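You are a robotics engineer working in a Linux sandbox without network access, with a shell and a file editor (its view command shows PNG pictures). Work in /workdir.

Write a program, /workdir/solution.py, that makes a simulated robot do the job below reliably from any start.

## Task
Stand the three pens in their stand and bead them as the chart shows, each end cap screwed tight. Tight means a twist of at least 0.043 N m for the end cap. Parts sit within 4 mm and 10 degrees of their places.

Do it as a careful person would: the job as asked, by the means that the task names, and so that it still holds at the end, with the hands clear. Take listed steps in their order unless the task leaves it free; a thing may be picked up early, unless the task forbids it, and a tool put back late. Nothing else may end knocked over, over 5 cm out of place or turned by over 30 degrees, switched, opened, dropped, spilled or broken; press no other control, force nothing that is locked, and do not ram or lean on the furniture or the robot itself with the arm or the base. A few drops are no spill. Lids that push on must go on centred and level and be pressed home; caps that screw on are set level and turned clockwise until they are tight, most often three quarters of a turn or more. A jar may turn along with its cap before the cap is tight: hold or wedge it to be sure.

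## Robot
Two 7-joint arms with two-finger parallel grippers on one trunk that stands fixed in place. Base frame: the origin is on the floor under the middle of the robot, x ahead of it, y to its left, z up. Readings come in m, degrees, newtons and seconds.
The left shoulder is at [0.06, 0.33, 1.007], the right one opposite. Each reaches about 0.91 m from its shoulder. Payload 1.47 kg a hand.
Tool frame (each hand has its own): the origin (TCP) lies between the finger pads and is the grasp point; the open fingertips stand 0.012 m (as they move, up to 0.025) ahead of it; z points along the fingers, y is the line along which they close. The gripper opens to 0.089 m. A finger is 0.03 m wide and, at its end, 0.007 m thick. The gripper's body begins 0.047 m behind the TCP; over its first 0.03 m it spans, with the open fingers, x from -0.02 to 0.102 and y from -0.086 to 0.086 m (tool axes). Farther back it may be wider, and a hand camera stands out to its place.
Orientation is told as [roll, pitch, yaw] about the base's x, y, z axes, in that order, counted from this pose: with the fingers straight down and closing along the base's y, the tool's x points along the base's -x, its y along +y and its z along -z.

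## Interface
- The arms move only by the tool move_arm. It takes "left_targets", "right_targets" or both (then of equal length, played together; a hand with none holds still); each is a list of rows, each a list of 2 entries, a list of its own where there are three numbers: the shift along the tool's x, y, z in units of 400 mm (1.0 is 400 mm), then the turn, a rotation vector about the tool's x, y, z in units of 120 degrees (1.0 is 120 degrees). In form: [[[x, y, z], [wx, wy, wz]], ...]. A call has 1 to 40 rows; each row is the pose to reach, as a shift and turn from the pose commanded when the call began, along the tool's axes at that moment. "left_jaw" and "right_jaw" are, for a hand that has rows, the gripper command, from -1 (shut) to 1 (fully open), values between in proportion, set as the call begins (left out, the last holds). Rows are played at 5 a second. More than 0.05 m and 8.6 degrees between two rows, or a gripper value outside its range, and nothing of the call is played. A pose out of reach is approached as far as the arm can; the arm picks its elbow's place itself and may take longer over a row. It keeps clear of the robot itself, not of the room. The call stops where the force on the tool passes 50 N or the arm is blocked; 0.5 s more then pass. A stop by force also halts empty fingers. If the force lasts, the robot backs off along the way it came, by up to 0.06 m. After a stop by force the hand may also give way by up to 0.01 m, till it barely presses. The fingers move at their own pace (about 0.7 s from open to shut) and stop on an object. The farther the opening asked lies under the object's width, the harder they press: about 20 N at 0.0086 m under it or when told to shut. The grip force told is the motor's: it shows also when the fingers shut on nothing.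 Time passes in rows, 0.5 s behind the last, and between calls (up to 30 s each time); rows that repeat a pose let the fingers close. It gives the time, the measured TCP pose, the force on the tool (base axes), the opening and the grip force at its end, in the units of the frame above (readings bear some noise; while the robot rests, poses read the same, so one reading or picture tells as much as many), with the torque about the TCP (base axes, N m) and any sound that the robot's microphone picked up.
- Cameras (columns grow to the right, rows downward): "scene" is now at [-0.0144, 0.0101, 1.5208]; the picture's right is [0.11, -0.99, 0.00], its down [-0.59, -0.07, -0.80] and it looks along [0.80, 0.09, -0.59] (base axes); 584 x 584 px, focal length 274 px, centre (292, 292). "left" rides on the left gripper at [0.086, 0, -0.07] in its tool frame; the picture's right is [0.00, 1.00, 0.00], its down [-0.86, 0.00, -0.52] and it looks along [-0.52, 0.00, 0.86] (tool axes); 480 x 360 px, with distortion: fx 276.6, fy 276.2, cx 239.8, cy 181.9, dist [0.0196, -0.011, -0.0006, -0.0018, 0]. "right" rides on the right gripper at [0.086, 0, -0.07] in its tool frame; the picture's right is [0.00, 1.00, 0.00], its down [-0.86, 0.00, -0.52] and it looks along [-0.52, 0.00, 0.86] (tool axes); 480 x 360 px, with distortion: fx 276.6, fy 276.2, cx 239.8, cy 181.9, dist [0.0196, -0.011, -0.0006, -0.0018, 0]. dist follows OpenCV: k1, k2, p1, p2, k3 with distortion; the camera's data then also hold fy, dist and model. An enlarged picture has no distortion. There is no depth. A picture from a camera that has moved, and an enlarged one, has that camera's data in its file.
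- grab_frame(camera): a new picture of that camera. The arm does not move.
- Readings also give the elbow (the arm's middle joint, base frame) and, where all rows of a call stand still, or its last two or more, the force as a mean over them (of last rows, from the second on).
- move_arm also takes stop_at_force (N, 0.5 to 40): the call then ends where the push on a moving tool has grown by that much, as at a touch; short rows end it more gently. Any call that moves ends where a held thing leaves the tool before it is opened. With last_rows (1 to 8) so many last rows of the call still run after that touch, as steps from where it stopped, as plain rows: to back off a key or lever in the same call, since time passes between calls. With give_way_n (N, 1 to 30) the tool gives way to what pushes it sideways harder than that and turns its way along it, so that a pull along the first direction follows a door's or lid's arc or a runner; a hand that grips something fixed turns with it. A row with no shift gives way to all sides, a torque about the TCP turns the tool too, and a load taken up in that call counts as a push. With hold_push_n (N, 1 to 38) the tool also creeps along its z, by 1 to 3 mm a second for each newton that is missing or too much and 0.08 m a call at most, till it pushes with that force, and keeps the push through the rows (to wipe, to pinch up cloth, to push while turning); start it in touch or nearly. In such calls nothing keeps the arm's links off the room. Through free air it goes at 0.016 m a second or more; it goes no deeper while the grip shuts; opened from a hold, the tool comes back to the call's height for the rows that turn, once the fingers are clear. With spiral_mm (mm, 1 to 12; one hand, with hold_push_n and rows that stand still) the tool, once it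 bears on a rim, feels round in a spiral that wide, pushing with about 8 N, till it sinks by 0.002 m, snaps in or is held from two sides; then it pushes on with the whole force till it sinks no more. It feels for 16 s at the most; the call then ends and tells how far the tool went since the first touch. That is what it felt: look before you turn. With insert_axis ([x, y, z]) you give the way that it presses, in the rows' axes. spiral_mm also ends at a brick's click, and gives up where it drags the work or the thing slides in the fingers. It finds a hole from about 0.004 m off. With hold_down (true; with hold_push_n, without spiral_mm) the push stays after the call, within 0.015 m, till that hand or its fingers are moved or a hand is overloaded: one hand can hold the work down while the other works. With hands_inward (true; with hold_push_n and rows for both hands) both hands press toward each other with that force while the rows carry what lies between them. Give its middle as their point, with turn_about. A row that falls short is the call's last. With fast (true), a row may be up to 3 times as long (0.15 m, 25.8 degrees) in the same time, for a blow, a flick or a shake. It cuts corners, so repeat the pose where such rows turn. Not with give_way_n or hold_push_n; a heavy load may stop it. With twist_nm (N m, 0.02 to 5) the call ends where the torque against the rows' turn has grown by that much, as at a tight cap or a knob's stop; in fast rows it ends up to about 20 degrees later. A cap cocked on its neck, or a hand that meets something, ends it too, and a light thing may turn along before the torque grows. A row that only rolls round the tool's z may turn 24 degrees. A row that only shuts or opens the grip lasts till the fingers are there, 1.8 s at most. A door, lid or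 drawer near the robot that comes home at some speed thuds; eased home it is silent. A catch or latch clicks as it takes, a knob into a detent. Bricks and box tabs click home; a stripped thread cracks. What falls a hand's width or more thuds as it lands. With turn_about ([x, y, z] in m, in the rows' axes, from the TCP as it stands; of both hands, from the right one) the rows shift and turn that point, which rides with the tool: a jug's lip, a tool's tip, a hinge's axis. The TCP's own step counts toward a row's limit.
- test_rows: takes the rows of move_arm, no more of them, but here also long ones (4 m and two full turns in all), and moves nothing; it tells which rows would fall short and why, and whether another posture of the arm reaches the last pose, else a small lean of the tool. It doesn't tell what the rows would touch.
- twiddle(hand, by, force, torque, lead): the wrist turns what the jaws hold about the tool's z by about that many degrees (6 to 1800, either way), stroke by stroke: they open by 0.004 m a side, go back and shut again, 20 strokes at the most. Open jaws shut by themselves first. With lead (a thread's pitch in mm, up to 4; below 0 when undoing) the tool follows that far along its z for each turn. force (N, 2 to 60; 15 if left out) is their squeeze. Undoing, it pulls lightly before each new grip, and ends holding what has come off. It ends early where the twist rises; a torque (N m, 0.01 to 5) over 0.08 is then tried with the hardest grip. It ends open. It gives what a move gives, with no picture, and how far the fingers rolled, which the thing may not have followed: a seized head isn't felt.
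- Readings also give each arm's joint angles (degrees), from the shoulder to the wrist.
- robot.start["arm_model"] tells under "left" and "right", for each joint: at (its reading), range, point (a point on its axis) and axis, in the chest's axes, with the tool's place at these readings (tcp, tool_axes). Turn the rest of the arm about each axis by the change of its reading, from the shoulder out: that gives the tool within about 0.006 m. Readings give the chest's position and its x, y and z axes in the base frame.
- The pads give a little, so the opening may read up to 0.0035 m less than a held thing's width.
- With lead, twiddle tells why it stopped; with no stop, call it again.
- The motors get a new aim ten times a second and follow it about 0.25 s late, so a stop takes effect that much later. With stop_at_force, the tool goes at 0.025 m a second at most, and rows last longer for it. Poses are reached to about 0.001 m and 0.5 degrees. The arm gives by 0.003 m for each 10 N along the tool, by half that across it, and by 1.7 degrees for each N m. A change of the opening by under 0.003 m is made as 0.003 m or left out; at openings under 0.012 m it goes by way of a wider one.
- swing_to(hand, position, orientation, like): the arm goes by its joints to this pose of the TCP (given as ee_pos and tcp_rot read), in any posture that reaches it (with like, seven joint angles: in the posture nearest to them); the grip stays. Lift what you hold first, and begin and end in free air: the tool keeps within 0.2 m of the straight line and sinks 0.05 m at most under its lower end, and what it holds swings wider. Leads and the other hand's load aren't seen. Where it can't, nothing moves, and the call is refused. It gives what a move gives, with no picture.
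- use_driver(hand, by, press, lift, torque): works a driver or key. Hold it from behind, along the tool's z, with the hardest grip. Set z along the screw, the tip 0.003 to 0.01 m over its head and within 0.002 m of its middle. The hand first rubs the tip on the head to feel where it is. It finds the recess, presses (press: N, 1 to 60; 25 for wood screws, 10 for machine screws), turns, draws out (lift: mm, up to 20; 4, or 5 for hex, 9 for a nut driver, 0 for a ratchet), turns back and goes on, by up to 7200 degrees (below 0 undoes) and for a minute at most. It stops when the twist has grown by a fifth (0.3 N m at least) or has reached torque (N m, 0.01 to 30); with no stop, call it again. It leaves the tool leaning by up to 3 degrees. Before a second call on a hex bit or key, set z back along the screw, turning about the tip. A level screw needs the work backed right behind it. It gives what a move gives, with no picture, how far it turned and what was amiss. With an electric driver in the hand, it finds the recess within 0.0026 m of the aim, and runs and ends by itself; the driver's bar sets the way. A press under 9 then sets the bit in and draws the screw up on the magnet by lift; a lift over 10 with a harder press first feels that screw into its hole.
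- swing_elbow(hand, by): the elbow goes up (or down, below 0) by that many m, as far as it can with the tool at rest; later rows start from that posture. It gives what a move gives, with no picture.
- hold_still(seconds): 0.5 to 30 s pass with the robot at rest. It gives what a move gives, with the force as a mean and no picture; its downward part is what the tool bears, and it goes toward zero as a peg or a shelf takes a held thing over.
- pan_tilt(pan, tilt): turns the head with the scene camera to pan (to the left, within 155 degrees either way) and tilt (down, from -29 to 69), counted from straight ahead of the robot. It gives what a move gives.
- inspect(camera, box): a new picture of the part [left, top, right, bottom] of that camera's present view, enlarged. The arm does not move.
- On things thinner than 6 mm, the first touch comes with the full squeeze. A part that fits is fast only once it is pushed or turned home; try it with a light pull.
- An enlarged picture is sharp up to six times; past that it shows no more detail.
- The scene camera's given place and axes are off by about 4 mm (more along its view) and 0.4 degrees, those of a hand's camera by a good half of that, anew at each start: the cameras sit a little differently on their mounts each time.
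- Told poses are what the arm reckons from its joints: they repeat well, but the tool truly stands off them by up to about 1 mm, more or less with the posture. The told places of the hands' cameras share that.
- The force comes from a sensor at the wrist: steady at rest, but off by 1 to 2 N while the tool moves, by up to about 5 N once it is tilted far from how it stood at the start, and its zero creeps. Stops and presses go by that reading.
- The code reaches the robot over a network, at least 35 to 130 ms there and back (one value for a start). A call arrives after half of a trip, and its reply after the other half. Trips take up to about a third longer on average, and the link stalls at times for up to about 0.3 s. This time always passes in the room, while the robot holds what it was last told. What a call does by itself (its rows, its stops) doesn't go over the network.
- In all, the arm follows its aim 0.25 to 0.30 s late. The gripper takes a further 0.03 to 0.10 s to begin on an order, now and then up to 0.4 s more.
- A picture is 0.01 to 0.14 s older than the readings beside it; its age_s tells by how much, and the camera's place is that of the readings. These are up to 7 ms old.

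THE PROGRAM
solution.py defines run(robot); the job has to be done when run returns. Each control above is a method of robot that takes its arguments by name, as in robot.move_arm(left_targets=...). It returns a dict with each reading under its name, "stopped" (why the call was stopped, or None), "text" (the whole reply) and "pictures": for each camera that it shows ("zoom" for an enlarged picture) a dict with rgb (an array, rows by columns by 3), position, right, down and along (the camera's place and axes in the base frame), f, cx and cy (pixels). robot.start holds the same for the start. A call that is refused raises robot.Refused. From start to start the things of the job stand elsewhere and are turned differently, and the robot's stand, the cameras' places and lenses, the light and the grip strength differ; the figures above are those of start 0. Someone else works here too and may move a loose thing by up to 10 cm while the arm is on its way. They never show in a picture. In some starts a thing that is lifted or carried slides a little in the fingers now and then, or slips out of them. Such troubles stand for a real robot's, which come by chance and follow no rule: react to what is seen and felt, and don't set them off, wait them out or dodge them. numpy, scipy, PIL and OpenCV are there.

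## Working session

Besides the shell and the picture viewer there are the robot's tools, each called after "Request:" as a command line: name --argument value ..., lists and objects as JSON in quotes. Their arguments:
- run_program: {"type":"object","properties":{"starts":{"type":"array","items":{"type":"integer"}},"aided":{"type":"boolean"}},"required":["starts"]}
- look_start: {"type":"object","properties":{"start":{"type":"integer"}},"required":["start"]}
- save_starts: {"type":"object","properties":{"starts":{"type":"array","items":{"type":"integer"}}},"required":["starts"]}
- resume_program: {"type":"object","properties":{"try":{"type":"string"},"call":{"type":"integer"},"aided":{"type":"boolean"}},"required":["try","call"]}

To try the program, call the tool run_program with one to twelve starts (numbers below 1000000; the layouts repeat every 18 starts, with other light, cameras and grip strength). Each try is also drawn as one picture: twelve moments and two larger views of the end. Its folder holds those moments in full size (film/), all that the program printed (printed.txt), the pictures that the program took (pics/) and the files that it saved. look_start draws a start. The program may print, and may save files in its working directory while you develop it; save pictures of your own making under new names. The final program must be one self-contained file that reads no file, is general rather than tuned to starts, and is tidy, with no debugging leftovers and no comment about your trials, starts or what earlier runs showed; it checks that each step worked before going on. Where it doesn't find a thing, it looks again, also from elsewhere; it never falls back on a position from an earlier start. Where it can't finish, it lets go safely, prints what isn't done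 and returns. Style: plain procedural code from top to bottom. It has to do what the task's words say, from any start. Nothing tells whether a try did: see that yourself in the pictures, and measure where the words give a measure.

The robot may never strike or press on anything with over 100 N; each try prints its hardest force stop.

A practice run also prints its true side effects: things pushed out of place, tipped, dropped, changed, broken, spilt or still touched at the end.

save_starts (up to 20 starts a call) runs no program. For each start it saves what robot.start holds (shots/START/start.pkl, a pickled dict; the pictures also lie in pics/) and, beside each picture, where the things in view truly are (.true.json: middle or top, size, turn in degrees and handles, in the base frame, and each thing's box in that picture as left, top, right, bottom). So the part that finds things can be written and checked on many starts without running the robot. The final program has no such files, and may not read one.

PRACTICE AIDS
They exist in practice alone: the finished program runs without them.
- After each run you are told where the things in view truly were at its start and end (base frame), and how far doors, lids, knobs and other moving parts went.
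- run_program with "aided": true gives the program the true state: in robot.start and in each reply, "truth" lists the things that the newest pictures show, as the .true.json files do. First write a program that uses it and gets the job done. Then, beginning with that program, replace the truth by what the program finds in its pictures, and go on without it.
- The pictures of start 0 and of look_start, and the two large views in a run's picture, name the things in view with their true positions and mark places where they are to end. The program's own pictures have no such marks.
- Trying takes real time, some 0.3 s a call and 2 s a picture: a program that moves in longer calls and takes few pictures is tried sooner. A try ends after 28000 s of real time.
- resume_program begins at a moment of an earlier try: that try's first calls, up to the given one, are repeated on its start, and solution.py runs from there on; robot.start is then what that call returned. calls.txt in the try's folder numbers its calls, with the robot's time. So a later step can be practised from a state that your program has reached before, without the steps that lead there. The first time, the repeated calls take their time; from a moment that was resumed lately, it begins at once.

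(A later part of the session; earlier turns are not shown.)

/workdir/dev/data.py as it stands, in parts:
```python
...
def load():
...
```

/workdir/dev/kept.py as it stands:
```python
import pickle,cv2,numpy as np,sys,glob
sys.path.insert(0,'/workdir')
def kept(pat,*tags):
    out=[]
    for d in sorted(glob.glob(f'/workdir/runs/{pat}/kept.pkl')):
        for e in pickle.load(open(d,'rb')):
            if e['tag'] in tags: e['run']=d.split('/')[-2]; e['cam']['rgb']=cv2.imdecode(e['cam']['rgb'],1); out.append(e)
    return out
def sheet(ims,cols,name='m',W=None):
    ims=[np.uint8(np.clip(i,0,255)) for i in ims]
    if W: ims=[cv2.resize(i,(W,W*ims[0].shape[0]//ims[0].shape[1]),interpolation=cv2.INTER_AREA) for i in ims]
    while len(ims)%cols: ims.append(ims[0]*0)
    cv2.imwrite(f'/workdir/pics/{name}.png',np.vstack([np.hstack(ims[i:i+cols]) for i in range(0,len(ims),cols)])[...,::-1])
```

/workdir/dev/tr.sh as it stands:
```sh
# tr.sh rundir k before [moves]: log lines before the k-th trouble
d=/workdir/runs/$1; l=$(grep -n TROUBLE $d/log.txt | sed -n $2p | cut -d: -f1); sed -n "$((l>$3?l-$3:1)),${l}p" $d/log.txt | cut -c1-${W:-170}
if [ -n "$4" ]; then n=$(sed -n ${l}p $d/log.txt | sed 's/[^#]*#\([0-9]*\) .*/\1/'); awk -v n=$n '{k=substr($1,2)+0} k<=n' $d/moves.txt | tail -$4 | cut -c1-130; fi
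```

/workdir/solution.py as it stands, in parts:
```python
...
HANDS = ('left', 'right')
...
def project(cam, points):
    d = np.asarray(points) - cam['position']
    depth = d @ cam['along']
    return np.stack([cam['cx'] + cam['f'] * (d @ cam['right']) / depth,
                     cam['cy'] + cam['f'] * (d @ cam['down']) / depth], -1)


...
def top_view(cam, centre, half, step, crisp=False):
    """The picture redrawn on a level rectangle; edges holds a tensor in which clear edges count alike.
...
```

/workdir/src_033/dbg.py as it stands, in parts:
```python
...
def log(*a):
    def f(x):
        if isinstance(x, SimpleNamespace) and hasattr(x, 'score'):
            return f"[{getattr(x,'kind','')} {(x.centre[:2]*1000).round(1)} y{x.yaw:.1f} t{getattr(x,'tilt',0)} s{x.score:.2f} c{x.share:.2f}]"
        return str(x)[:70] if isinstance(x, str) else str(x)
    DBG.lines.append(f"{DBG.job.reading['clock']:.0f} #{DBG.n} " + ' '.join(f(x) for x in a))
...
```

Request:
run_program --starts '[58,63,72,73,74,75,78,79,80,84]'

```text
start 58: the program ran to its end; ended at 1418 s after 926 calls; force stops 0; side effects: none; picture: runs/038_start58/film.png
truly, at the start (base frame, m): pen stand middle [0.807, 0.021, 0.771], turned -90.0 degrees; pink pen middle [0.761, 0.302, 0.771], turned 0.0 degrees; pink round bead middle [0.726, -0.237, 0.758], turned -168.0 degrees; gold spacer bead middle [0.566, 0.401, 0.747], turned -89.0 degrees; white cube bead middle [0.631, -0.294, 0.757], turned -90.0 degrees; gold spacer bead middle [0.631, -0.084, 0.754], turned -60.0 degrees; pink round bead middle [0.546, 0.16, 0.748], turned -62.0 degrees; teal pen middle [0.805, 0.302, 0.771], turned 0.0 degrees; gold spacer bead middle [0.711, -0.122, 0.754],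 turned -40.0 degrees; teal round bead middle [0.622, 0.402, 0.758], turned 70.0 degrees; yellow cube bead middle [0.683, -0.294, 0.757], turned -90.0 degrees; white round bead middle [0.816, -0.164, 0.758], turned 22.0 degrees; gold spacer bead middle [0.633, -0.132, 0.754], turned 127.0 degrees; purple pen middle [0.717, 0.301, 0.771], turned 0.0 degrees; purple round bead middle [0.683, -0.244, 0.758], turned -90.0 degrees; blue barrel bead middle [0.631, -0.244, 0.762], turned -90.0 degrees
truly, at the end (base frame, m): pen stand middle [0.807, 0.018, 0.771], turned -90.0 degrees; pink pen middle [0.805, 0.082, 0.833], turned -12.0 degrees; pink round bead middle [0.805, 0.082, 0.846], turned -149.0 degrees; gold spacer bead middle [0.808, -0.043, 0.899], turned -44.0 degrees; gold spacer bead middle [0.802, 0.02, 0.899], turned -61.0 degrees; pink round bead middle [0.803, 0.081, 0.895], turned -74.0 degrees; teal pen middle [0.805, 0.019, 0.833], turned -38.0 degrees; teal round bead middle [0.805, 0.019, 0.855], turned 41.0 degrees; yellow cube bead middle [0.804, 0.019, 0.871], turned -58.0 degrees; white round bead middle [0.808, -0.044, 0.886], turned 21.0 degrees; gold spacer bead middle [0.805, 0.019, 0.842], turned 140.0 degrees; purple pen middle [0.808, -0.046, 0.833], turned -34.0 degrees; purple round bead middle [0.808, -0.045, 0.846], turned -55.0 degrees; blue barrel bead middle [0.808, -0.044, 0.866], turned -92.0 degrees; white round bead middle [0.803, 0.02, 0.887], turned 174.0 degrees; end cap middle [0.802, 0.02, 0.912], turned -31.0 degrees
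The three pens stand beaded, with their end caps tight.
done -0.3681 [(6, True), (6, True), (5, True)]

start 63: the program ran to its end; ended at 1703 s after 989 calls; force stops 0; side effects: none; picture: runs/038_start63/film.png
truly, at the start (base frame, m): pen stand middle [0.803, -0.124, 0.771], turned 173.0 degrees; pink pen middle [0.753, 0.212, 0.771], turned 0.0 degrees; pink round bead middle [0.772, -0.34, 0.758], turned -91.0 degrees; gold spacer bead middle [0.568, 0.181, 0.754], turned -127.0 degrees; white cube bead middle [0.621, -0.383, 0.757], turned -90.0 degrees; gold spacer bead middle [0.623, -0.183, 0.754], turned -130.0 degrees; pink round bead middle [0.576, 0.363, 0.748], turned 72.0 degrees; teal pen middle [0.797, 0.212, 0.771], turned 0.0 degrees; gold spacer bead middle [0.75, -0.224, 0.754], turned -40.0 degrees; teal round bead middle [0.664, 0.142, 0.758], turned -153.0 degrees; yellow cube bead middle [0.673, -0.383, 0.757], turned -90.0 degrees; white round bead middle [0.621, -0.273, 0.758], turned -59.0 degrees; gold spacer bead middle [0.75, -0.276, 0.754], turned 35.0 degrees; purple pen middle [0.709, 0.212, 0.771], turned 0.0 degrees; purple round bead middle [0.673, -0.333, 0.758], turned -90.0 degrees; blue barrel bead middle [0.621, -0.333, 0.762], turned -90.0 degrees
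truly, at the end (base frame, m): pen stand middle [0.784, -0.14, 0.771], turned 174.0 degrees; pink pen middle [0.849, -0.15, 0.833], turned -74.0 degrees; pink round bead middle [0.849, -0.15, 0.846], turned -39.0 degrees; gold spacer bead middle [0.785, -0.137, 0.899], turned 175.0 degrees; white cube bead middle [0.849, -0.151, 0.871], turned -36.0 degrees; gold spacer bead middle [0.784, -0.138, 0.842], turned -144.0 degrees; pink round bead middle [0.849, -0.153, 0.895], turned -61.0 degrees; teal pen middle [0.784, -0.138, 0.833], turned -63.0 degrees; gold spacer bead middle [0.849, -0.151, 0.859], turned 23.0 degrees; teal round bead middle [0.784, -0.138, 0.855], turned 151.0 degrees; yellow cube bead middle [0.784, -0.137, 0.871], turned -45.0 degrees; white round bead middle [0.785, -0.137, 0.887], turned -26.0 degrees; gold spacer bead middle [0.724, -0.135, 0.899], turned 56.0 degrees; purple pen middle [0.721, -0.134, 0.833], turned -35.0 degrees; purple round bead middle [0.722, -0.134, 0.846], turned -68.0 degrees; blue barrel bead middle [0.723, -0.134, 0.866], turned -68.0 degrees
The three pens stand beaded, with their end caps tight.
done -0.4351 [(6, True), (6, True), (5, True)]

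start 72: the program ran to its end; ended at 1433 s after 860 calls; force stops 0; side effects: none; picture: runs/038_start72/film.png
truly, at the start (base frame, m): pen stand middle [0.798, 0.082, 0.771], turned -90.0 degrees; pink pen middle [0.753, 0.362, 0.771], turned 0.0 degrees; pink round bead middle [0.753, -0.263, 0.758], turned 171.0 degrees; gold spacer bead middle [0.58, 0.356, 0.754], turned -146.0 degrees; white cube bead middle [0.621, -0.233, 0.757], turned -90.0 degrees; gold spacer bead middle [0.623, -0.092, 0.754], turned 70.0 degrees; pink round bead middle [0.58, 0.432, 0.758], turned 97.0 degrees; teal pen middle [0.797, 0.362, 0.771], turned 0.0 degrees; gold spacer bead middle [0.672, -0.081, 0.754], turned -6.0 degrees; teal round bead middle [0.662, 0.261, 0.758], turned 120.0 degrees; yellow cube bead middle [0.673, -0.233, 0.757], turned -90.0 degrees; white round bead middle [0.64, -0.059, 0.758], turned -6.0 degrees; gold spacer bead middle [0.673, -0.133, 0.754], turned -90.0 degrees; purple pen middle [0.709, 0.362, 0.771], turned 0.0 degrees; purple round bead middle [0.673, -0.183, 0.758], turned -90.0 degrees; blue barrel bead middle [0.621, -0.183, 0.762], turned -90.0 degrees
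truly, at the end (base frame, m): pen stand middle [0.799, 0.078, 0.771], turned -90.0 degrees; pink pen middle [0.797, 0.142, 0.833], turned -14.0 degrees; pink round bead middle [0.796, 0.141, 0.846], turned -166.0 degrees; gold spacer bead middle [0.797, 0.016, 0.899], turned -166.0 degrees; white cube bead middle [0.795, 0.142, 0.871], turned -55.0 degrees; gold spacer bead middle [0.797, 0.083, 0.899], turned 73.0 degrees; pink round bead middle [0.794, 0.141, 0.895], turned 40.0 degrees; teal pen middle [0.798, 0.08, 0.833], turned -38.0 degrees; gold spacer bead middle [0.794, 0.141, 0.883], turned 72.0 degrees; teal round bead middle [0.798, 0.081, 0.855], turned 122.0 degrees; yellow cube bead middle [0.797, 0.081, 0.871], turned -54.0 degrees; white round bead middle [0.797, 0.015, 0.886], turned -7.0 degrees; gold spacer bead middle [0.796, 0.142, 0.859], turned -69.0 degrees; purple pen middle [0.798, 0.014, 0.833], turned -18.0 degrees; purple round bead middle [0.798, 0.014, 0.846], turned -61.0 degrees; blue barrel bead middle [0.798, 0.015, 0.866], turned -75.0 degrees
The three pens stand beaded, with their end caps tight.
done -0.333 [(6, True), (6, True), (5, True)]

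start 73: the program ran to its end; ended at 1400 s after 883 calls; force stops 0; side effects: none; picture: runs/038_start73/film.png
truly, at the start (base frame, m): pen stand middle [0.775, -0.083, 0.771], turned 94.0 degrees; pink pen middle [0.753, 0.212, 0.771], turned 0.0 degrees; pink round bead middle [0.749, -0.33, 0.758], turned 130.0 degrees; gold spacer bead middle [0.657, 0.04, 0.754], turned 34.0 degrees; white cube bead middle [0.621, -0.383, 0.757], turned -90.0 degrees; gold spacer bead middle [0.687, -0.269, 0.754], turned -151.0 degrees; pink round bead middle [0.579, 0.046, 0.758], turned 100.0 degrees; teal pen middle [0.797, 0.212, 0.771], turned 0.0 degrees; gold spacer bead middle [0.638, -0.202, 0.754], turned -90.0 degrees; teal round bead middle [0.636, 0.153, 0.758], turned 30.0 degrees; yellow cube bead middle [0.673, -0.383, 0.757], turned -90.0 degrees; white round bead middle [0.672, -0.173, 0.758], turned 93.0 degrees; gold spacer bead middle [0.706, -0.216, 0.754], turned 10.0 degrees; purple pen middle [0.709, 0.212, 0.771], turned 0.0 degrees; purple round bead middle [0.673, -0.333, 0.758], turned -90.0 degrees; blue barrel bead middle [0.621, -0.333, 0.762], turned -90.0 degrees
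truly, at the end (base frame, m): pen stand middle [0.773, -0.078, 0.771], turned 94.0 degrees; pink pen middle [0.77, -0.015, 0.833], turned -32.0 degrees; pink round bead middle [0.771, -0.016, 0.846], turned 144.0 degrees; gold spacer bead middle [0.771, -0.017, 0.883], turned 34.0 degrees; white cube bead middle [0.771, -0.017, 0.871], turned -74.0 degrees; gold spacer bead middle [0.771, -0.016, 0.859], turned -144.0 degrees; pink round bead middle [0.771, -0.018, 0.895], turned 97.0 degrees; teal pen middle [0.772, -0.077, 0.833], turned -51.0 degrees; gold spacer bead middle [0.772, -0.076, 0.842], turned -91.0 degrees; teal round bead middle [0.772, -0.075, 0.855], turned 25.0 degrees; yellow cube bead middle [0.771, -0.076, 0.871], turned -70.0 degrees; white round bead middle [0.776, -0.14, 0.887], turned 82.0 degrees; gold spacer bead middle [0.771, -0.075, 0.899], turned 15.0 degrees; purple pen middle [0.777, -0.142, 0.833], turned -48.0 degrees; purple round bead middle [0.777, -0.141, 0.846], turned -90.0 degrees; blue barrel bead middle [0.777, -0.141, 0.866], turned -90.0 degrees
The three pens stand beaded, with their end caps tight.
done -0.4271 [(6, True), (6, True), (5, True)]

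start 74: the program ran to its end; ended at 1378 s after 880 calls; force stops 0; side effects: none; picture: runs/038_start74/film.png
truly, at the start (base frame, m): pen stand middle [0.798, -0.018, 0.771], turned -90.0 degrees; pink pen middle [0.753, 0.262, 0.771], turned 0.0 degrees; pink round bead middle [0.758, -0.328, 0.758], turned -79.0 degrees; gold spacer bead middle [0.579, 0.369, 0.754], turned 133.0 degrees; white cube bead middle [0.621, -0.333, 0.757], turned -90.0 degrees; gold spacer bead middle [0.798, -0.186, 0.754], turned -138.0 degrees; pink round bead middle [0.549, 0.148, 0.748], turned 101.0 degrees; teal pen middle [0.797, 0.262, 0.771], turned 0.0 degrees; gold spacer bead middle [0.703, -0.167, 0.754], turned -157.0 degrees; teal round bead middle [0.591, 0.319, 0.758], turned -80.0 degrees; yellow cube bead middle [0.673, -0.333, 0.757], turned -90.0 degrees; white round bead middle [0.656, -0.174, 0.758], turned 129.0 degrees; gold spacer bead middle [0.663, -0.128, 0.754], turned -48.0 degrees; purple pen middle [0.709, 0.262, 0.771], turned 0.0 degrees; purple round bead middle [0.673, -0.283, 0.758], turned -90.0 degrees; blue barrel bead middle [0.621, -0.283, 0.762], turned -90.0 degrees
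truly, at the end (base frame, m): pen stand middle [0.799, -0.019, 0.771], turned -90.0 degrees; pink pen middle [0.797, 0.045, 0.833], turned -23.0 degrees; pink round bead middle [0.796, 0.044, 0.846], turned -42.0 degrees; gold spacer bead middle [0.796, -0.084, 0.899], turned 96.0 degrees; pink round bead middle [0.794, 0.044, 0.895], turned 82.0 degrees; teal pen middle [0.801, -0.02, 0.833], turned -53.0 degrees; gold spacer bead middle [0.802, -0.019, 0.842], turned 166.0 degrees; teal round bead middle [0.803, -0.02, 0.855], turned -106.0 degrees; yellow cube bead middle [0.803, -0.02, 0.871], turned -77.0 degrees; white round bead middle [0.796, -0.084, 0.887], turned 129.0 degrees; purple pen middle [0.798, -0.084, 0.833], turned -33.0 degrees; purple round bead middle [0.797, -0.084, 0.846], turned -80.0 degrees; blue barrel bead middle [0.797, -0.084, 0.866], turned -80.0 degrees; white round bead middle [0.804, -0.02, 0.887], turned 146.0 degrees; end cap middle [0.794, 0.044, 0.912], turned 93.0 degrees; end cap middle [0.804, -0.021, 0.912], turned -89.0 degrees
The three pens stand beaded, with their end caps tight.
done -0.4059 [(6, True), (6, True), (5, True)]

start 75: the program ran to its end; ended at 1489 s after 971 calls; force stops 0; side effects: none; picture: runs/038_start75/film.png
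truly, at the start (base frame, m): pen stand middle [0.799, 0.028, 0.771], turned -90.0 degrees; pink pen middle [0.753, 0.308, 0.771], turned 0.0 degrees; pink round bead middle [0.739, -0.313, 0.758], turned 94.0 degrees; gold spacer bead middle [0.543, 0.383, 0.744], turned -163.0 degrees; white cube bead middle [0.622, -0.287, 0.757], turned -90.0 degrees; gold spacer bead middle [0.64, -0.082, 0.754], turned -35.0 degrees; pink round bead middle [0.544, 0.269, 0.748], turned -19.0 degrees; teal pen middle [0.797, 0.308, 0.771], turned 0.0 degrees; gold spacer bead middle [0.709, -0.113, 0.754], turned -141.0 degrees; teal round bead middle [0.578, 0.321, 0.758], turned 74.0 degrees; yellow cube bead middle [0.674, -0.287, 0.757], turned -90.0 degrees; white round bead middle [0.802, -0.178, 0.758], turned 154.0 degrees; gold spacer bead middle [0.637, -0.113, 0.754], turned 176.0 degrees; purple pen middle [0.709, 0.308, 0.771], turned 0.0 degrees; purple round bead middle [0.674, -0.237, 0.758], turned -90.0 degrees; blue barrel bead middle [0.622, -0.237, 0.762], turned -90.0 degrees
truly, at the end (base frame, m): pen stand middle [0.801, 0.032, 0.771], turned -89.0 degrees; pink pen middle [0.799, 0.096, 0.833], turned -11.0 degrees; gold spacer bead middle [0.8, -0.033, 0.899], turned 163.0 degrees; gold spacer bead middle [0.8, 0.035, 0.842], turned 56.0 degrees; pink round bead middle [0.796, 0.095, 0.895], turned -25.0 degrees; teal pen middle [0.8, 0.034, 0.833], turned -19.0 degrees; gold spacer bead middle [0.797, 0.095, 0.883], turned -117.0 degrees; teal round bead middle [0.8, 0.036, 0.855], turned 51.0 degrees; yellow cube bead middle [0.8, 0.037, 0.871], turned -63.0 degrees; white round bead middle [0.799, 0.037, 0.887], turned 167.0 degrees; gold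 spacer bead middle [0.799, 0.038, 0.899], turned 167.0 degrees; purple pen middle [0.801, -0.032, 0.833], turned -32.0 degrees; purple round bead middle [0.8, -0.033, 0.846], turned -78.0 degrees; blue barrel bead middle [0.8, -0.033, 0.866], turned -91.0 degrees; white round bead middle [0.8, -0.033, 0.887], turned -124.0 degrees; gold spacer bead middle [0.798, 0.096, 0.859], turned -135.0 degrees
At 702 s: the teal round did not go onto the teal pen
The three pens stand beaded, with their end caps tight.
done -0.351 [(6, True), (6, True), (5, True)]

start 78: the program ran to its end; ended at 1442 s after 907 calls; force stops 0; side effects: none; picture: runs/038_start78/film.png
truly, at the start (base frame, m): pen stand middle [0.798, -0.068, 0.771], turned -90.0 degrees; pink pen middle [0.753, 0.212, 0.771], turned 0.0 degrees; pink round bead middle [0.732, -0.412, 0.758], turned 65.0 degrees; gold spacer bead middle [0.612, 0.141, 0.754], turned -163.0 degrees; white cube bead middle [0.621, -0.383, 0.757], turned -90.0 degrees; gold spacer bead middle [0.699, -0.19, 0.754], turned 112.0 degrees; pink round bead middle [0.657, 0.181, 0.758], turned 13.0 degrees; teal pen middle [0.797, 0.212, 0.771], turned 0.0 degrees; gold spacer bead middle [0.615, -0.196, 0.754], turned -76.0 degrees; teal round bead middle [0.537, 0.139, 0.748], turned 18.0 degrees; yellow cube bead middle [0.673, -0.383, 0.757], turned -90.0 degrees; white round bead middle [0.654, -0.184, 0.758], turned 146.0 degrees; gold spacer bead middle [0.743, -0.197, 0.754], turned 178.0 degrees; purple pen middle [0.709, 0.212, 0.771], turned 0.0 degrees; purple round bead middle [0.673, -0.333, 0.758], turned -90.0 degrees; blue barrel bead middle [0.621, -0.333, 0.762], turned -90.0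 degrees
truly, at the end (base frame, m): pen stand middle [0.798, -0.064, 0.771], turned -90.0 degrees; pink pen middle [0.801, 0.0, 0.833], turned -23.0 degrees; gold spacer bead middle [0.803, -0.001, 0.883], turned -165.0 degrees; gold spacer bead middle [0.796, -0.066, 0.842], turned 119.0 degrees; pink round bead middle [0.802, -0.001, 0.846], turned 14.0 degrees; teal pen middle [0.796, -0.066, 0.833], turned -52.0 degrees; gold spacer bead middle [0.795, -0.067, 0.899], turned -65.0 degrees; teal round bead middle [0.796, -0.066, 0.855], turned -11.0 degrees; yellow cube bead middle [0.795, -0.066, 0.871], turned -73.0 degrees; white round bead middle [0.795, -0.067, 0.887], turned 145.0 degrees; gold spacer bead middle [0.8, -0.13, 0.899], turned 142.0 degrees; purple pen middle [0.798, -0.129, 0.833], turned -55.0 degrees; purple round bead middle [0.798, -0.129, 0.846], turned -98.0 degrees; blue barrel bead middle [0.799, -0.129, 0.866], turned -99.0 degrees; white round bead middle [0.799, -0.129, 0.887], turned -48.0 degrees; gold spacer bead middle [0.802, -0.001, 0.859], turned -94.0 degrees
The three pens stand beaded, with their end caps tight.
done -0.4262 [(6, True), (6, True), (5, True)]

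start 79: the program ran to its end; ended at 1580 s after 948 calls; force stops 0; side effects: none; picture: runs/038_start79/film.png
truly, at the start (base frame, m): pen stand middle [0.798, -0.068, 0.771], turned -90.0 degrees; pink pen middle [0.753, 0.212, 0.771], turned 0.0 degrees; gold spacer bead middle [0.66, 0.192, 0.754], turned -113.0 degrees; white cube bead middle [0.621, -0.383, 0.757], turned -90.0 degrees; gold spacer bead middle [0.695, -0.174, 0.754], turned -146.0 degrees; pink round bead middle [0.602, 0.307, 0.758], turned 142.0 degrees; teal pen middle [0.797, 0.212, 0.771], turned 0.0 degrees; gold spacer bead middle [0.609, -0.176, 0.754], turned 67.0 degrees; teal round bead middle [0.668, 0.126, 0.758], turned 16.0 degrees; yellow cube bead middle [0.673, -0.383, 0.757], turned -90.0 degrees; white round bead middle [0.668, -0.245, 0.758], turned 103.0 degrees; gold spacer bead middle [0.637, -0.287, 0.754], turned 36.0 degrees; purple pen middle [0.709, 0.212, 0.771], turned 0.0 degrees; purple round bead middle [0.673, -0.333, 0.758], turned -90.0 degrees; blue barrel bead middle [0.621, -0.333, 0.762], turned -90.0 degrees; white round bead middle [0.576, 0.21, 0.758], turned 8.0 degrees
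truly, at the end (base frame, m): pen stand middle [0.798, -0.065, 0.771], turned -89.0 degrees; pink pen middle [0.799, -0.001, 0.833], turned -34.0 degrees; gold spacer bead middle [0.8, -0.128, 0.899], turned -173.0 degrees; gold spacer bead middle [0.801, -0.066, 0.842], turned -131.0 degrees; pink round bead middle [0.8, 0.0, 0.846], turned 110.0 degrees; teal pen middle [0.8, -0.066, 0.833], turned -55.0 degrees; gold spacer bead middle [0.803, -0.067, 0.899], turned 58.0 degrees; teal round bead middle [0.802, -0.066, 0.855], turned -2.0 degrees; yellow cube bead middle [0.802, -0.066, 0.871], turned -79.0 degrees; white round bead middle [0.803, -0.066, 0.887], turned 104.0 degrees; gold spacer bead middle [0.801, -0.001, 0.859], turned 48.0 degrees; purple pen middle [0.8, -0.129, 0.833], turned -50.0 degrees; purple round bead middle [0.8, -0.13, 0.846], turned -93.0 degrees; blue barrel bead middle [0.8, -0.128, 0.866], turned -93.0 degrees; white round bead middle [0.8, -0.129, 0.887], turned -18.0 degrees; end cap middle [0.8, -0.129, 0.912], turned 141.0 degrees
At 452 s: the end cap did not go onto the pink pen
The three pens stand beaded, with their end caps tight.
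done -0.389 [(6, True), (6, True), (5, True)]

start 80: the program ran to its end; ended at 1412 s after 935 calls; force stops 0; side effects: none; picture: runs/038_start80/film.png
truly, at the start (base frame, m): pen stand middle [0.798, -0.018, 0.771], turned -90.0 degrees; pink pen middle [0.753, 0.262, 0.771], turned 0.0 degrees; pink round bead middle [0.737, -0.37, 0.758], turned -82.0 degrees; gold spacer bead middle [0.59, 0.09, 0.754], turned 73.0 degrees; white cube bead middle [0.621, -0.333, 0.757], turned -90.0 degrees; gold spacer bead middle [0.756, -0.197, 0.754], turned -119.0 degrees; pink round bead middle [0.553, 0.356, 0.748], turned 143.0 degrees; teal pen middle [0.797, 0.262, 0.771], turned 0.0 degrees; gold spacer bead middle [0.703, -0.132, 0.754], turned -50.0 degrees; teal round bead middle [0.62, 0.153, 0.758], turned -131.0 degrees; yellow cube bead middle [0.673, -0.333, 0.757], turned -90.0 degrees; white round bead middle [0.641, -0.144, 0.758], turned -96.0 degrees; gold spacer bead middle [0.759, -0.149, 0.754], turned -46.0 degrees; purple pen middle [0.709, 0.262, 0.771], turned 0.0 degrees; purple round bead middle [0.673, -0.283, 0.758], turned -90.0 degrees; blue barrel bead middle [0.621, -0.283, 0.762], turned -90.0 degrees
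truly, at the end (base frame, m): pen stand middle [0.798, -0.014, 0.771], turned -90.0 degrees; pink pen middle [0.795, 0.05, 0.833], turned -19.0 degrees; gold spacer bead middle [0.794, -0.077, 0.899], turned 50.0 degrees; gold spacer bead middle [0.793, 0.048, 0.883], turned -104.0 degrees; pink round bead middle [0.793, 0.048, 0.895], turned 129.0 degrees; teal pen middle [0.799, -0.013, 0.833], turned -74.0 degrees; gold spacer bead middle [0.795, 0.049, 0.859], turned -42.0 degrees; teal round bead middle [0.801, -0.012, 0.855], turned -165.0 degrees; yellow cube bead middle [0.801, -0.012, 0.871], turned -100.0 degrees; white round bead middle [0.801, -0.011, 0.887], turned -119.0 degrees; gold spacer bead middle [0.802, -0.011, 0.899], turned 25.0 degrees; purple pen middle [0.797, -0.078, 0.833], turned -52.0 degrees; purple round bead middle [0.796, -0.078, 0.846], turned -95.0 degrees; blue barrel bead middle [0.795, -0.078, 0.866], turned -95.0 degrees; white round bead middle [0.795, -0.077, 0.886], turned 8.0 degrees; gold spacer bead middle [0.8, -0.012, 0.842], turned 19.0 degrees
At 252 s: the fingers missed the white cube
At 762 s: the right hand did not get to its place (stopped in row 4 (right hand): the held thing left the tool; the commanded pose is now the measured one)
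The three pens stand beaded, with their end caps tight.
done -0.3711 [(6, True), (6, True), (5, True)]

start 84: the program ran to its end; ended at 1601 s after 1001 calls; force stops 0; side effects: none; picture: runs/038_start84/film.png
truly, at the start (base frame, m): pen stand middle [0.79, 0.002, 0.771], turned 43.0 degrees; pink pen middle [0.753, 0.312, 0.771], turned 0.0 degrees; pink round bead middle [0.717, -0.23, 0.758], turned -178.0 degrees; gold spacer bead middle [0.565, 0.429, 0.744], turned 13.0 degrees; white cube bead middle [0.621, -0.283, 0.757], turned -90.0 degrees; gold spacer bead middle [0.626, -0.169, 0.754], turned 11.0 degrees; pink round bead middle [0.641, 0.442, 0.748], turned -80.0 degrees; teal pen middle [0.797, 0.312, 0.771], turned 0.0 degrees; gold spacer bead middle [0.634, -0.117, 0.754], turned -106.0 degrees; teal round bead middle [0.661, 0.197, 0.758], turned -54.0 degrees; yellow cube bead middle [0.673, -0.283, 0.757], turned -90.0 degrees; white round bead middle [0.659, -0.077, 0.758], turned -170.0 degrees; gold spacer bead middle [0.716, -0.156, 0.754], turned -23.0 degrees; purple pen middle [0.709, 0.312, 0.771], turned 0.0 degrees; purple round bead middle [0.673, -0.233, 0.758], turned -90.0 degrees; blue barrel bead middle [0.621, -0.233, 0.762], turned -90.0 degrees
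truly, at the end (base frame, m): pen stand middle [0.763, 0.003, 0.771], turned 57.0 degrees; pink pen middle [0.796, 0.056, 0.833], turned -10.0 degrees; pink round bead middle [0.795, 0.056, 0.846], turned -175.0 degrees; gold spacer bead middle [0.729, -0.046, 0.899], turned -115.0 degrees; white cube bead middle [0.794, 0.055, 0.871], turned -78.0 degrees; gold spacer bead middle [0.795, 0.056, 0.859], turned 5.0 degrees; pink round bead middle [0.793, 0.054, 0.895], turned -42.0 degrees; teal pen middle [0.761, 0.004, 0.833], turned -41.0 degrees; gold spacer bead middle [0.761, 0.003, 0.842], turned -126.0 degrees; teal round bead middle [0.761, 0.004, 0.855], turned -58.0 degrees; yellow cube bead middle [0.76, 0.004, 0.871], turned -86.0 degrees; white round bead middle [0.76, 0.005, 0.887], turned 167.0 degrees; gold spacer bead middle [0.794, 0.055, 0.883], turned -25.0 degrees; purple pen middle [0.728, -0.05, 0.833], turned -33.0 degrees; purple round bead middle [0.728, -0.048, 0.846], turned -42.0 degrees; blue barrel bead middle [0.728, -0.048, 0.866], turned -78.0 degrees
The three pens stand beaded, with their end caps tight.
done -0.367 [(6, True), (6, True), (5, True)]
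```

```bash
cd /workdir && cp -r src src_038 && python3 - <<'E'
import glob,re
for d in sorted(glob.glob('runs/038_*')):
    for l in open(d+'/log.txt'):
        if 'screwed' in l:
            a=eval(l[l.index('['):l.index(']')+1]); i=a.index('|')
            print(d[-2:],l.split()[3],'h',a.count('h'),a[i-2:],l.split()[-1])
        if 'sound' in l or 'short' in l or 'refused' in l or 'insert stop' in l: print(d[-2:],l.strip()[:120])
E
grep -B22 -m1 TROUBLE runs/038_start75/log.txt | grep -v "under\|stand" | cut -c1-130
```

```text
58 1508 h 3 ['h', 27, '|', 10, 'h', 24, 7, 1, 1, 1, 'h', 1, 1] 27.7
58 1464 h 0 [62, 11, '|', 5, 3, 2, 1, 0, 1, 0, 1] 28.1
58 1509 h 1 [50, 38, '|', 'h', 3, 9, 8, 2, 1, 6, 12, 14] 28.0
63 1563 h 2 [76, 14, '|', 26, 'h', 19, 20, 17, 'h', 9, 13, 1, 10] 27.2
63 1475 h 2 [79, 8, '|', 1, 4, 'h', 9, 'h', 2, 3, 0, 7, 1] 28.2
63 1545 h 1 [77, 56, '|', 20, 'h', 3, 18, 4, 1, 12, 14, 22] 27.7
72 1467 h 1 [65, 14, '|', 4, 4, 8, 'h', 2, 3, 1, 1, 1] 27.4
72 1528 h 4 [68, 62, '|', 'h', 14, 'h', 24, 2, 'h', 1, 1, 'h', 3, 1, 1] 28.0
72 1501 h 0 [68, 41, '|', 5, 8, 18, 2, 7, 1, 1, 1] 27.8
73 1565 h 2 [68, 32, '|', 32, 3, 33, 'h', 7, 0, 'h', 36, 3, 1] 27.8
73 1578 h 3 [57, 18, '|', 4, 22, 15, 'h', 18, 18, 'h', 15, 22, 'h', 16] 27.9
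73 1594 h 1 [59, 32, '|', 33, 4, 62, 19, 'h', 2, 1, 1, 7] 28.0
74 1529 h 3 [20, 21, '|', 4, 'h', 21, 18, 1, 'h', 4, 17, 3, 'h', 1] 28.1
74 1554 h 3 [67, 42, '|', 8, 11, 'h', 15, 'h', 16, 15, 14, 14, 'h', 2] 28.0
74 1564 h 1 [67, 26, '|', 19, 32, 31, 2, 4, 33, 'h', 2, 1] 28.3
75 1467 h 3 [1, 12, '|', 2, 'h', 10, 7, 1, 'h', 1, 2, 'h', 1, 1] 27.8
75 1508 h 3 [2, 15, '|', 4, 35, 2, 'h', 1, 1, 1, 18, 5] 27.3
75 1565 h 1 [67, 37, '|', 'h', 3, 44, 47, 1, 2, 7, 2, 6] 28.1
78 1581 h 3 [65, 14, '|', 48, 'h', 13, 14, 13, 13, 14, 20, 'h', 2] 28.1
78 1548 h 2 [68, 28, '|', 24, 22, 'h', 26, 'h', 21, 4, 1, 1, 4] 28.0
78 1540 h 3 [65, 31, '|', 38, 'h', 5, 4, 'h', 1, 7, 9, 16, 'h', 2] 28.0
79 1570 h 2 [65, 27, '|', 16, 21, 17, 'h', 2, 13, 14, 'h', 14, 17] 23.0
79 1518 h 1 [20, 67, '|', 2, 3, 2, 1, 1, 2, 'h', 1, 1] 22.9
79 1550 h 2 [65, 14, '|', 17, 18, 'h', 16, 'h', 1, 16, 18, 1, 21] 23.1
80 1522 h 2 [18, 25, '|', 14, 9, 13, 'h', 1, 2, 'h', 6, 12, 4] 28.1
80 1602 h 2 [67, 27, '|', 34, 33, 40, 'h', 2, 3, 'h', 13, 16, 18] 28.0
80 1623 h 5 [67, 67, '|', 17, 'h', 23, 'h', 21, 25, 'h', 24, 'h', 27, 2, 1] 28.0
84 1478 h 3 [38, 37, '|', 3, 2, 'h', 3, 'h', 2, 'h', 1, 2, 2, 1] 27.1
84 1463 h 3 [45, 45, '|', 10, 3, 'h', 5, 1, 0, 'h', 1, 1, 1] 26.9
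84 1520 h 1 [72, 64, '|', 32, 4, 36, 'h', 1, 1, 2, 1, 1] 27.0
662 #435 held 0.64 [ 0.1 -0.9]
666 #437 lower teal round 0.0482 0.0002 [0.3 0.6] True [-0.7, -1.4, 1.8]
670 #441 tip teal 1 [ 5.1 -3.3 -2.5] 0.41 off 2.5
670 #442 held 0.66 [ 0.  -1.6]
674 #444 lower teal round 0.0482 0.0001 [ 0.4 -0.2] True [-1.1, -1.5, 1.5]
677 #448 tip teal 1 [ 4.6 -3.  -0.5] 0.40 off 3.2
677 #449 held 0.64 [-0.3 -1.7]
681 #451 lower teal round 0.0482 0.0002 [0.4 0.2] True [-0.8, -1.7, 1.9]
684 #455 tip teal 1 [ 4.8 -1.2  1. ] 0.41 off 3.3
684 #456 held 0.65 [0.8 1.8]
688 #458 lower teal round 0.0482 -0.0002 [-0.1  0.7] True [-0.7, -1.3, 1.8]
691 #462 tip teal 1 [ 5.7 -2.3 -1.5] 0.40 off 3.0
691 #463 held 0.64 [ 0.4 -0.5]
695 #465 lower teal round 0.0482 0.0000 [0.2 0.4] True [-1.2, -1.5, 2.0]
698 #469 tip teal 1 [ 6.1 -2.8 -2.5] 0.43 off 2.3
698 #470 held 0.65 [ 0.3 -0.7]
702 #472 lower teal round 0.0482 0.0015 [ 0.5 -0.4] True [-0.9, -1.3, 0.3]
702 #472 TROUBLE the teal round did not go onto the teal pen
```

```bash
cd /workdir && grep -B26 -m1 TROUBLE runs/038_start79/log.txt | grep  "lower\|held\|tip" | cut -c1-130; sh dev/tr.sh 038_start80 1 4; grep -A8 -m1 TROUBLE runs/038_start80/log.txt | grep -v parts| cut -c1-150; ls runs/038_start80/film
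```

```text
402 #261 tip pink 5 [-1.1  0.6 -1. ] 0.57 off 0.4
402 #262 held 0.66 [-1.7  0. ]
407 #264 lower end cap 0.0064 0.0017 [0.4 0.1] True [-0.9, -0.4, -1.0]
411 #268 tip pink 5 [-0.9  0.4  0. ] 0.47 off 0.3
411 #269 held 0.63 [-0.9  0.5]
416 #271 lower end cap 0.0064 0.0015 [ 0.3 -0.3] True [-0.9, -0.6, -1.4]
420 #275 tip pink 5 [-0.5  0.3 -0.5] 0.56 off 0.3
420 #276 held 0.63 [-1.3 -0.1]
425 #278 lower end cap 0.0064 0.0019 [-0.5  0. ] False [-0.3, -0.7, 3.6]
428 #282 tip pink 5 [-0.9  0.5 -0.5] 0.52 off 0.2
428 #283 held 0.62 [-0.9  0.2]
434 #285 lower end cap 0.0064 0.0009 [-0.9  0.3] True [0.2, -0.1, 1.2]
438 #289 tip pink 5 [-0.7 -0.  -0.5] 0.56 off 0.4
438 #290 held 0.63 [-1.   0.3]
443 #292 lower end cap 0.0064 0.0006 [-0.4  0.8] True [-1.0, -0.4, 1.0]
447 #296 tip pink 5 [-0.3  0.3 -0.5] 0.49 off 0.3
447 #297 held 0.64 [-0.7  0.3]
452 #299 lower end cap 0.0064 -0.0003 [-0.8  0. ] True [-0.3, -1.3, -1.2]
247 #171 examine right white cube [white cube [ 620.1 -332.8] y0.0 t0 s0.84 c0.95] [-0.2  1.7] 0.61
247 #171 bore 0.19 (0, 0)
247 #171 grasp 0.0035 0 [ 5.9  0.  -4.6]
252 #174 pick white cube 0.0000 None [ 0.  -0.2  0.6]
252 #174 TROUBLE the fingers missed the white cube
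252 #174 TROUBLE the fingers missed the white cube
267 #190 examine right white cube [white round [ 639.4 -143.8] y0.0 t0 s0.79 c0.96] [1.5 0.8] 0.61
267 #190 bore 0.25 (0, 0)
274 #194 examine right white cube [white cube [ 590.  -333.6] y0.0 t0 s0.86 c0.96] [0.  1.7] 0.63
274 #194 bore 0.24 (0, 0)
274 #194 grasp 0.0035 0 [ 5.9  0.  -4.6]
280 #197 pick white cube 0.0152 None [-0.2  0.4  0.2]
285 #202 stand right [ [798.7 -16.3] y90.0 t0 s0.66 c1.00]
00_0s.png
01_45s.png
02_93s.png
03_136s.png
04_216s.png
05_334s.png
06_512s.png
07_668s.png
08_827s.png
09_967s.png
10_1191s.png
11_1412s.png
```

```bash
cd /workdir && grep -A40 -m1 TROUBLE runs/038_start79/log.txt | grep "lower\|held\|tip" | head -4 | cut -c1-130; grep -h "lower end cap" runs/03[18]_*/log.txt | awk '{printf "%.1f ", $7*1000}' | tr ' ' '\n' | sort -g | tr '\n' ' '; echo; grep -h "lower end cap" runs/038_start79/log.txt | cut -c1-90 | tail -3; grep -n "screwed\| cap " runs/038_start73/log.txt | grep -v "examine\|parts\|pick\|lower\|top" | cut -c1-60
cd dev; python3 - <<'E'
from kept import *
from solution import *
es=[e for e in kept('038_start75','tip') if 425<e['n']<450]+[e for e in kept('038_start75','tip') if 475<e['n']<520][:2]
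ims=[]
for e in es:
    c=e['cam']; im=c['rgb'].copy(); p=project(c,e['plumb']+np.array([[0,0,0],[0.005,-0.003,-0.001]]))
    for q,col in zip(p,((255,0,0),(0,255,0))): cv2.circle(im,(int(q[0]),int(q[1])),2,col,-1)
    ims.append(im[60:300,120:360])
print([e['n'] for e in es]); sheet(ims,4,W=300)
E
```

```text
525 #346 tip pink 5 [-1.7  0.6  0. ] 0.52 off 0.4
525 #347 held 0.64 [-0.8  0.4]
530 #349 lower end cap 0.0064 0.0021 [-0.5 -0. ] True [-0.7, -0.9, 0.8]
757 #473 tip teal 0 [-0.3 -0.5 -0.5] 0.61 off 0.5
-0.3 0.2 0.6 0.9 0.9 1.5 1.7 1.9 2.0 2.1 2.2 2.3 2.6 2.7 2.7 2.7 2.8 2.9 3.0 3.1 3.1 3.1 3.2 3.2 3.2 3.2 3.4 3.4 3.4 3.4 3.5 3.5 3.5 3.6 3.6 3.6 3.6 3.6 3.6 3.6 3.7 3.7 3.7 3.7 3.7 3.7 3.7 3.7 3.8 3.8 3.8 3.8 3.9 3.9 3.9 3.9 3.9 3.9 3.9 3.9 4.0 4.0 4.0 4.0 4.0 4.1 4.1 4.1 4.2 4.3 4.3 4.3 4.6 4.6 
530 #349 lower end cap 0.0064 0.0021 [-0.5 -0. ] True [-0.7, -0.9, 0.8]
953 #605 lower end cap 0.0064 0.0023 [0.2 0.5] True [-0.2, -0.5, 2.0]
1362 #838 lower end cap 0.0064 0.0022 [-0.2  0.1] True [0.2, -1.0, 1.9]
88:395 #269 cap right -3.5876046240793933 63.91239537592061
93:588 #370 screwed 1565 [68, 68, 67, 67, 68, 68, 68, 67, 67
147:810 #525 cap right -3.240278443350917 59.25972155664908
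152:1003 #633 screwed 1578 [63, 62, 62, 62, 63, 62, 62, 62, 
197:1186 #762 cap right -7.962750810523412 54.53724918947659
202:1380 #868 screwed 1594 [62, 63, 63, 62, 62, 62, 62, 62, 
[434, 434, 441, 441, 448, 448, 506, 506]
```

View /workdir/pics/m.png

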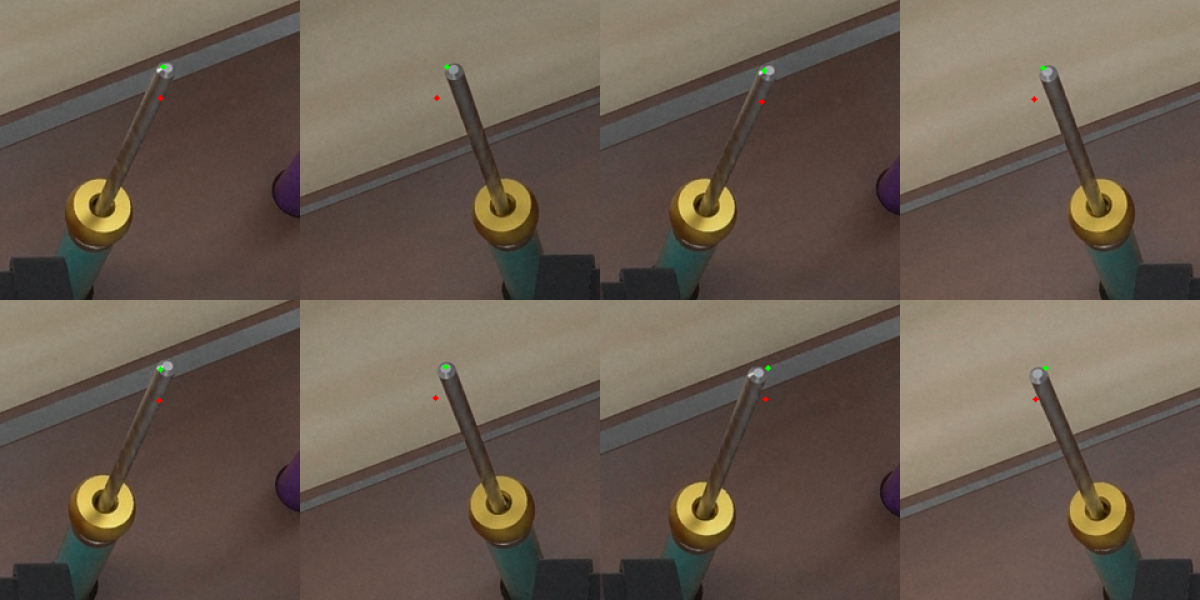

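```bash
cd /workdir && grep "teal round\|bore\|relay" runs/038_start75/log.txt | grep -v parts | awk '{n=substr($2,2)+0} n>410 && n<520' | grep -v "lower.*True" | cut -c1-130
cd dev; python3 - <<'E'
from kept import *
from solution import *
es=[e for e in kept('038_start75','held','examine') if 410<e['n']<520]
print([(e['tag'],e['n']) for e in es])
sheet([top_view(e['cam'],e['centre'],0.018,0.00018).rgb[::-1,::-1] for e in es],6)
E
```

```text
646 #422 examine left teal round [teal round [577.4 322. ] y0.0 t0 s0.78 c0.85] [-1.2 -1. ] 0.78
646 #422 bore 0.20 (0, 0)
651 #425 pick teal round 0.0168 None [ 0.1 -0.1  0.5]
702 #472 TROUBLE the teal round did not go onto the teal pen
725 #494 examine left teal round [teal round [577.4 322.3] y0.0 t0 s0.79 c0.85] [-1.2 -0.7] 0.82
725 #494 bore 0.19 (0, 0)
730 #497 pick teal round 0.0168 None [-0.5 -0.5  0. ]
748 #509 lower teal round 0.0482 0.0490 [-0.2 -0.2] False [-0.8, -1.5, 0.6]
752 #513 top teal round [ [802.4  30.6] y0.0 t0 s0.68 c0.91]
[('held', 412), ('examine', 422), ('held', 435), ('held', 442), ('held', 449), ('held', 456), ('held', 463), ('held', 470), ('examine', 494), ('held', 507)]
```

View /workdir/pics/m.png

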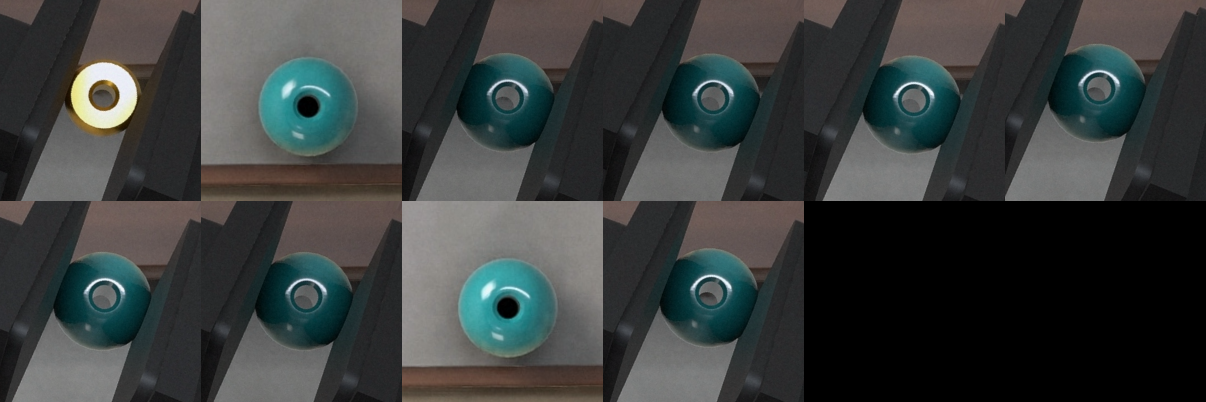

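```bash
cd /workdir/dev; python3 - <<'E'
from kept import *
from solution import *
import collections
for run in sorted(glob.glob('/workdir/runs/038_*')):
    es=[e for e in pickle.load(open(run+'/kept.pkl','rb')) if e['tag'] in('held','examine')]
    out=[]
    for h in HANDS:
        E=[e for e in es if e['hand']==h][4:]
        if not E: continue
        rel=np.array([e['pose'][1].T@(e['cam']['position']-e['pose'][0]) for e in E]); d=np.linalg.norm(rel-np.median(rel,0),axis=1)*1000
        tgt=np.array([e['pose'][1].T@e['cam']['along'] for e in E]); a=np.degrees(np.linalg.norm(tgt-np.median(tgt,0),axis=1))
        t=np.array([e['tag']=='held' for e in E])
        out.append(f"{h} held med {np.median(d[t]):.2f} max {d[t].max():.2f} ang {a[t].max():.2f} exam max {d[~t].max():.2f}")
    print(run[-2:],' | '.join(out))
E
grep "^#4[34][0-9] " ../runs/038_start75/moves.txt | cut -c1-120; sed -n 435,443p ../runs/038_start75/calls.txt | cut -c1-60; python3 -c "
import json;d=json.load(open('/workdir/runs/038_start75/pics/'+sorted(__import__('os').listdir('/workdir/runs/038_start75/pics'))[-20].replace('.png','.json')));print(d.keys())"
```

```text
58 left held med 0.39 max 0.69 ang 0.06 exam max 0.99 | right held med 0.59 max 0.99 ang 0.08 exam max 0.38
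63 left held med 0.69 max 1.02 ang 0.04 exam max 0.54 | right held med 0.61 max 1.10 ang 0.08 exam max 0.89
72 left held med 0.61 max 0.94 ang 0.05 exam max 0.46 | right held med 0.53 max 0.78 ang 0.07 exam max 0.69
73 left held med 0.34 max 0.36 ang 0.01 exam max 0.32 | right held med 0.41 max 1.41 ang 0.07 exam max 0.63
74 left held med 0.33 max 1.36 ang 0.05 exam max 0.89 | right held med 0.55 max 0.95 ang 0.13 exam max 0.76
75 left held med 0.52 max 2.40 ang 0.09 exam max 0.81 | right held med 0.38 max 0.99 ang 0.09 exam max 0.41
78 left held med 0.37 max 0.97 ang 0.01 exam max 0.37 | right held med 0.47 max 0.88 ang 0.10 exam max 0.62
79 left held med 0.10 max 0.14 ang 0.06 exam max 0.46 | right held med 0.51 max 1.42 ang 0.12 exam max 0.74
80 left held med 0.34 max 1.00 ang 0.06 exam max 0.34 | right held med 0.53 max 1.06 ang 0.11 exam max 0.72
84 left held med 0.59 max 1.30 ang 0.06 exam max 0.70 | right held med 0.34 max 0.96 ang 0.06 exam max 0.36
#431 661 move_ left [0.749 0.096 0.978] q[ 12  28   9 105   6  -4 -11] e[0.24 0.28 1.24] F[-0.8, -1.6, 1.0] w0.0168
#433 662 move_ left [0.72  0.022 0.979] q[ 35  28 -10 105   8  -4  -1] e[0.21 0.23 1.24] F[-0.6, -1.4, 0.9] w0.0168
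#436 665 move_ left [0.794 0.033 0.942] q[24 42 -1 87  7 -1 -6] e[0.28 0.24 1.19] F[-0.8, -1.9, 0.9] w0.0168
#437 666 move_ left [0.796 0.035 0.938] q[23 43 -1 87  7 -2 -6] e[0.28 0.24 1.19] F[-0.7, -1.4, 1.8] w0.0168
#438 668 move_ left [0.749 0.096 0.979] q[ 12  27   8 104   7  -3 -12] e[0.23 0.28 1.24] F[-0.7, -1.7, 0.8] w0.0168
#440 670 move_ left [0.719 0.022 0.979] q[ 35  28 -10 104   7  -3  -1] e[0.21 0.23 1.24] F[-0.5, -1.0, 0.8] w0.0168
#443 672 move_ left [0.795 0.035 0.942] q[23 42 -1 86  7  0 -6] e[0.28 0.24 1.19] F[-0.7, -1.6, 1.0] w0.0168
#444 674 move_ left [0.795 0.035 0.938] q[23 43 -1 86  7 -1 -6] e[0.28 0.24 1.19] F[-1.1, -1.5, 1.5] w0.0168
#445 675 move_ left [0.749 0.096 0.978] q[ 12  27   8 104   8  -3 -12] e[0.23 0.28 1.24] F[-0.8, -1.6, 0.5] w0.0168
#447 677 move_ left [0.72  0.022 0.979] q[ 35  28 -10 104   8  -3  -2] e[0.21 0.23 1.24] F[-0.9, -1.0, 1.0] w0.0168
435 662.5 s inspect
436 664.7 s move_arm
437 666.3 s move_arm
438 668.0 s move_arm
439 668.1 s inspect
440 669.6 s move_arm
441 669.7 s inspect
442 669.8 s inspect
443 672.0 s move_arm
dict_keys(['position', 'right', 'down', 'along', 'f', 'cx', 'cy', 'age_s'])
```

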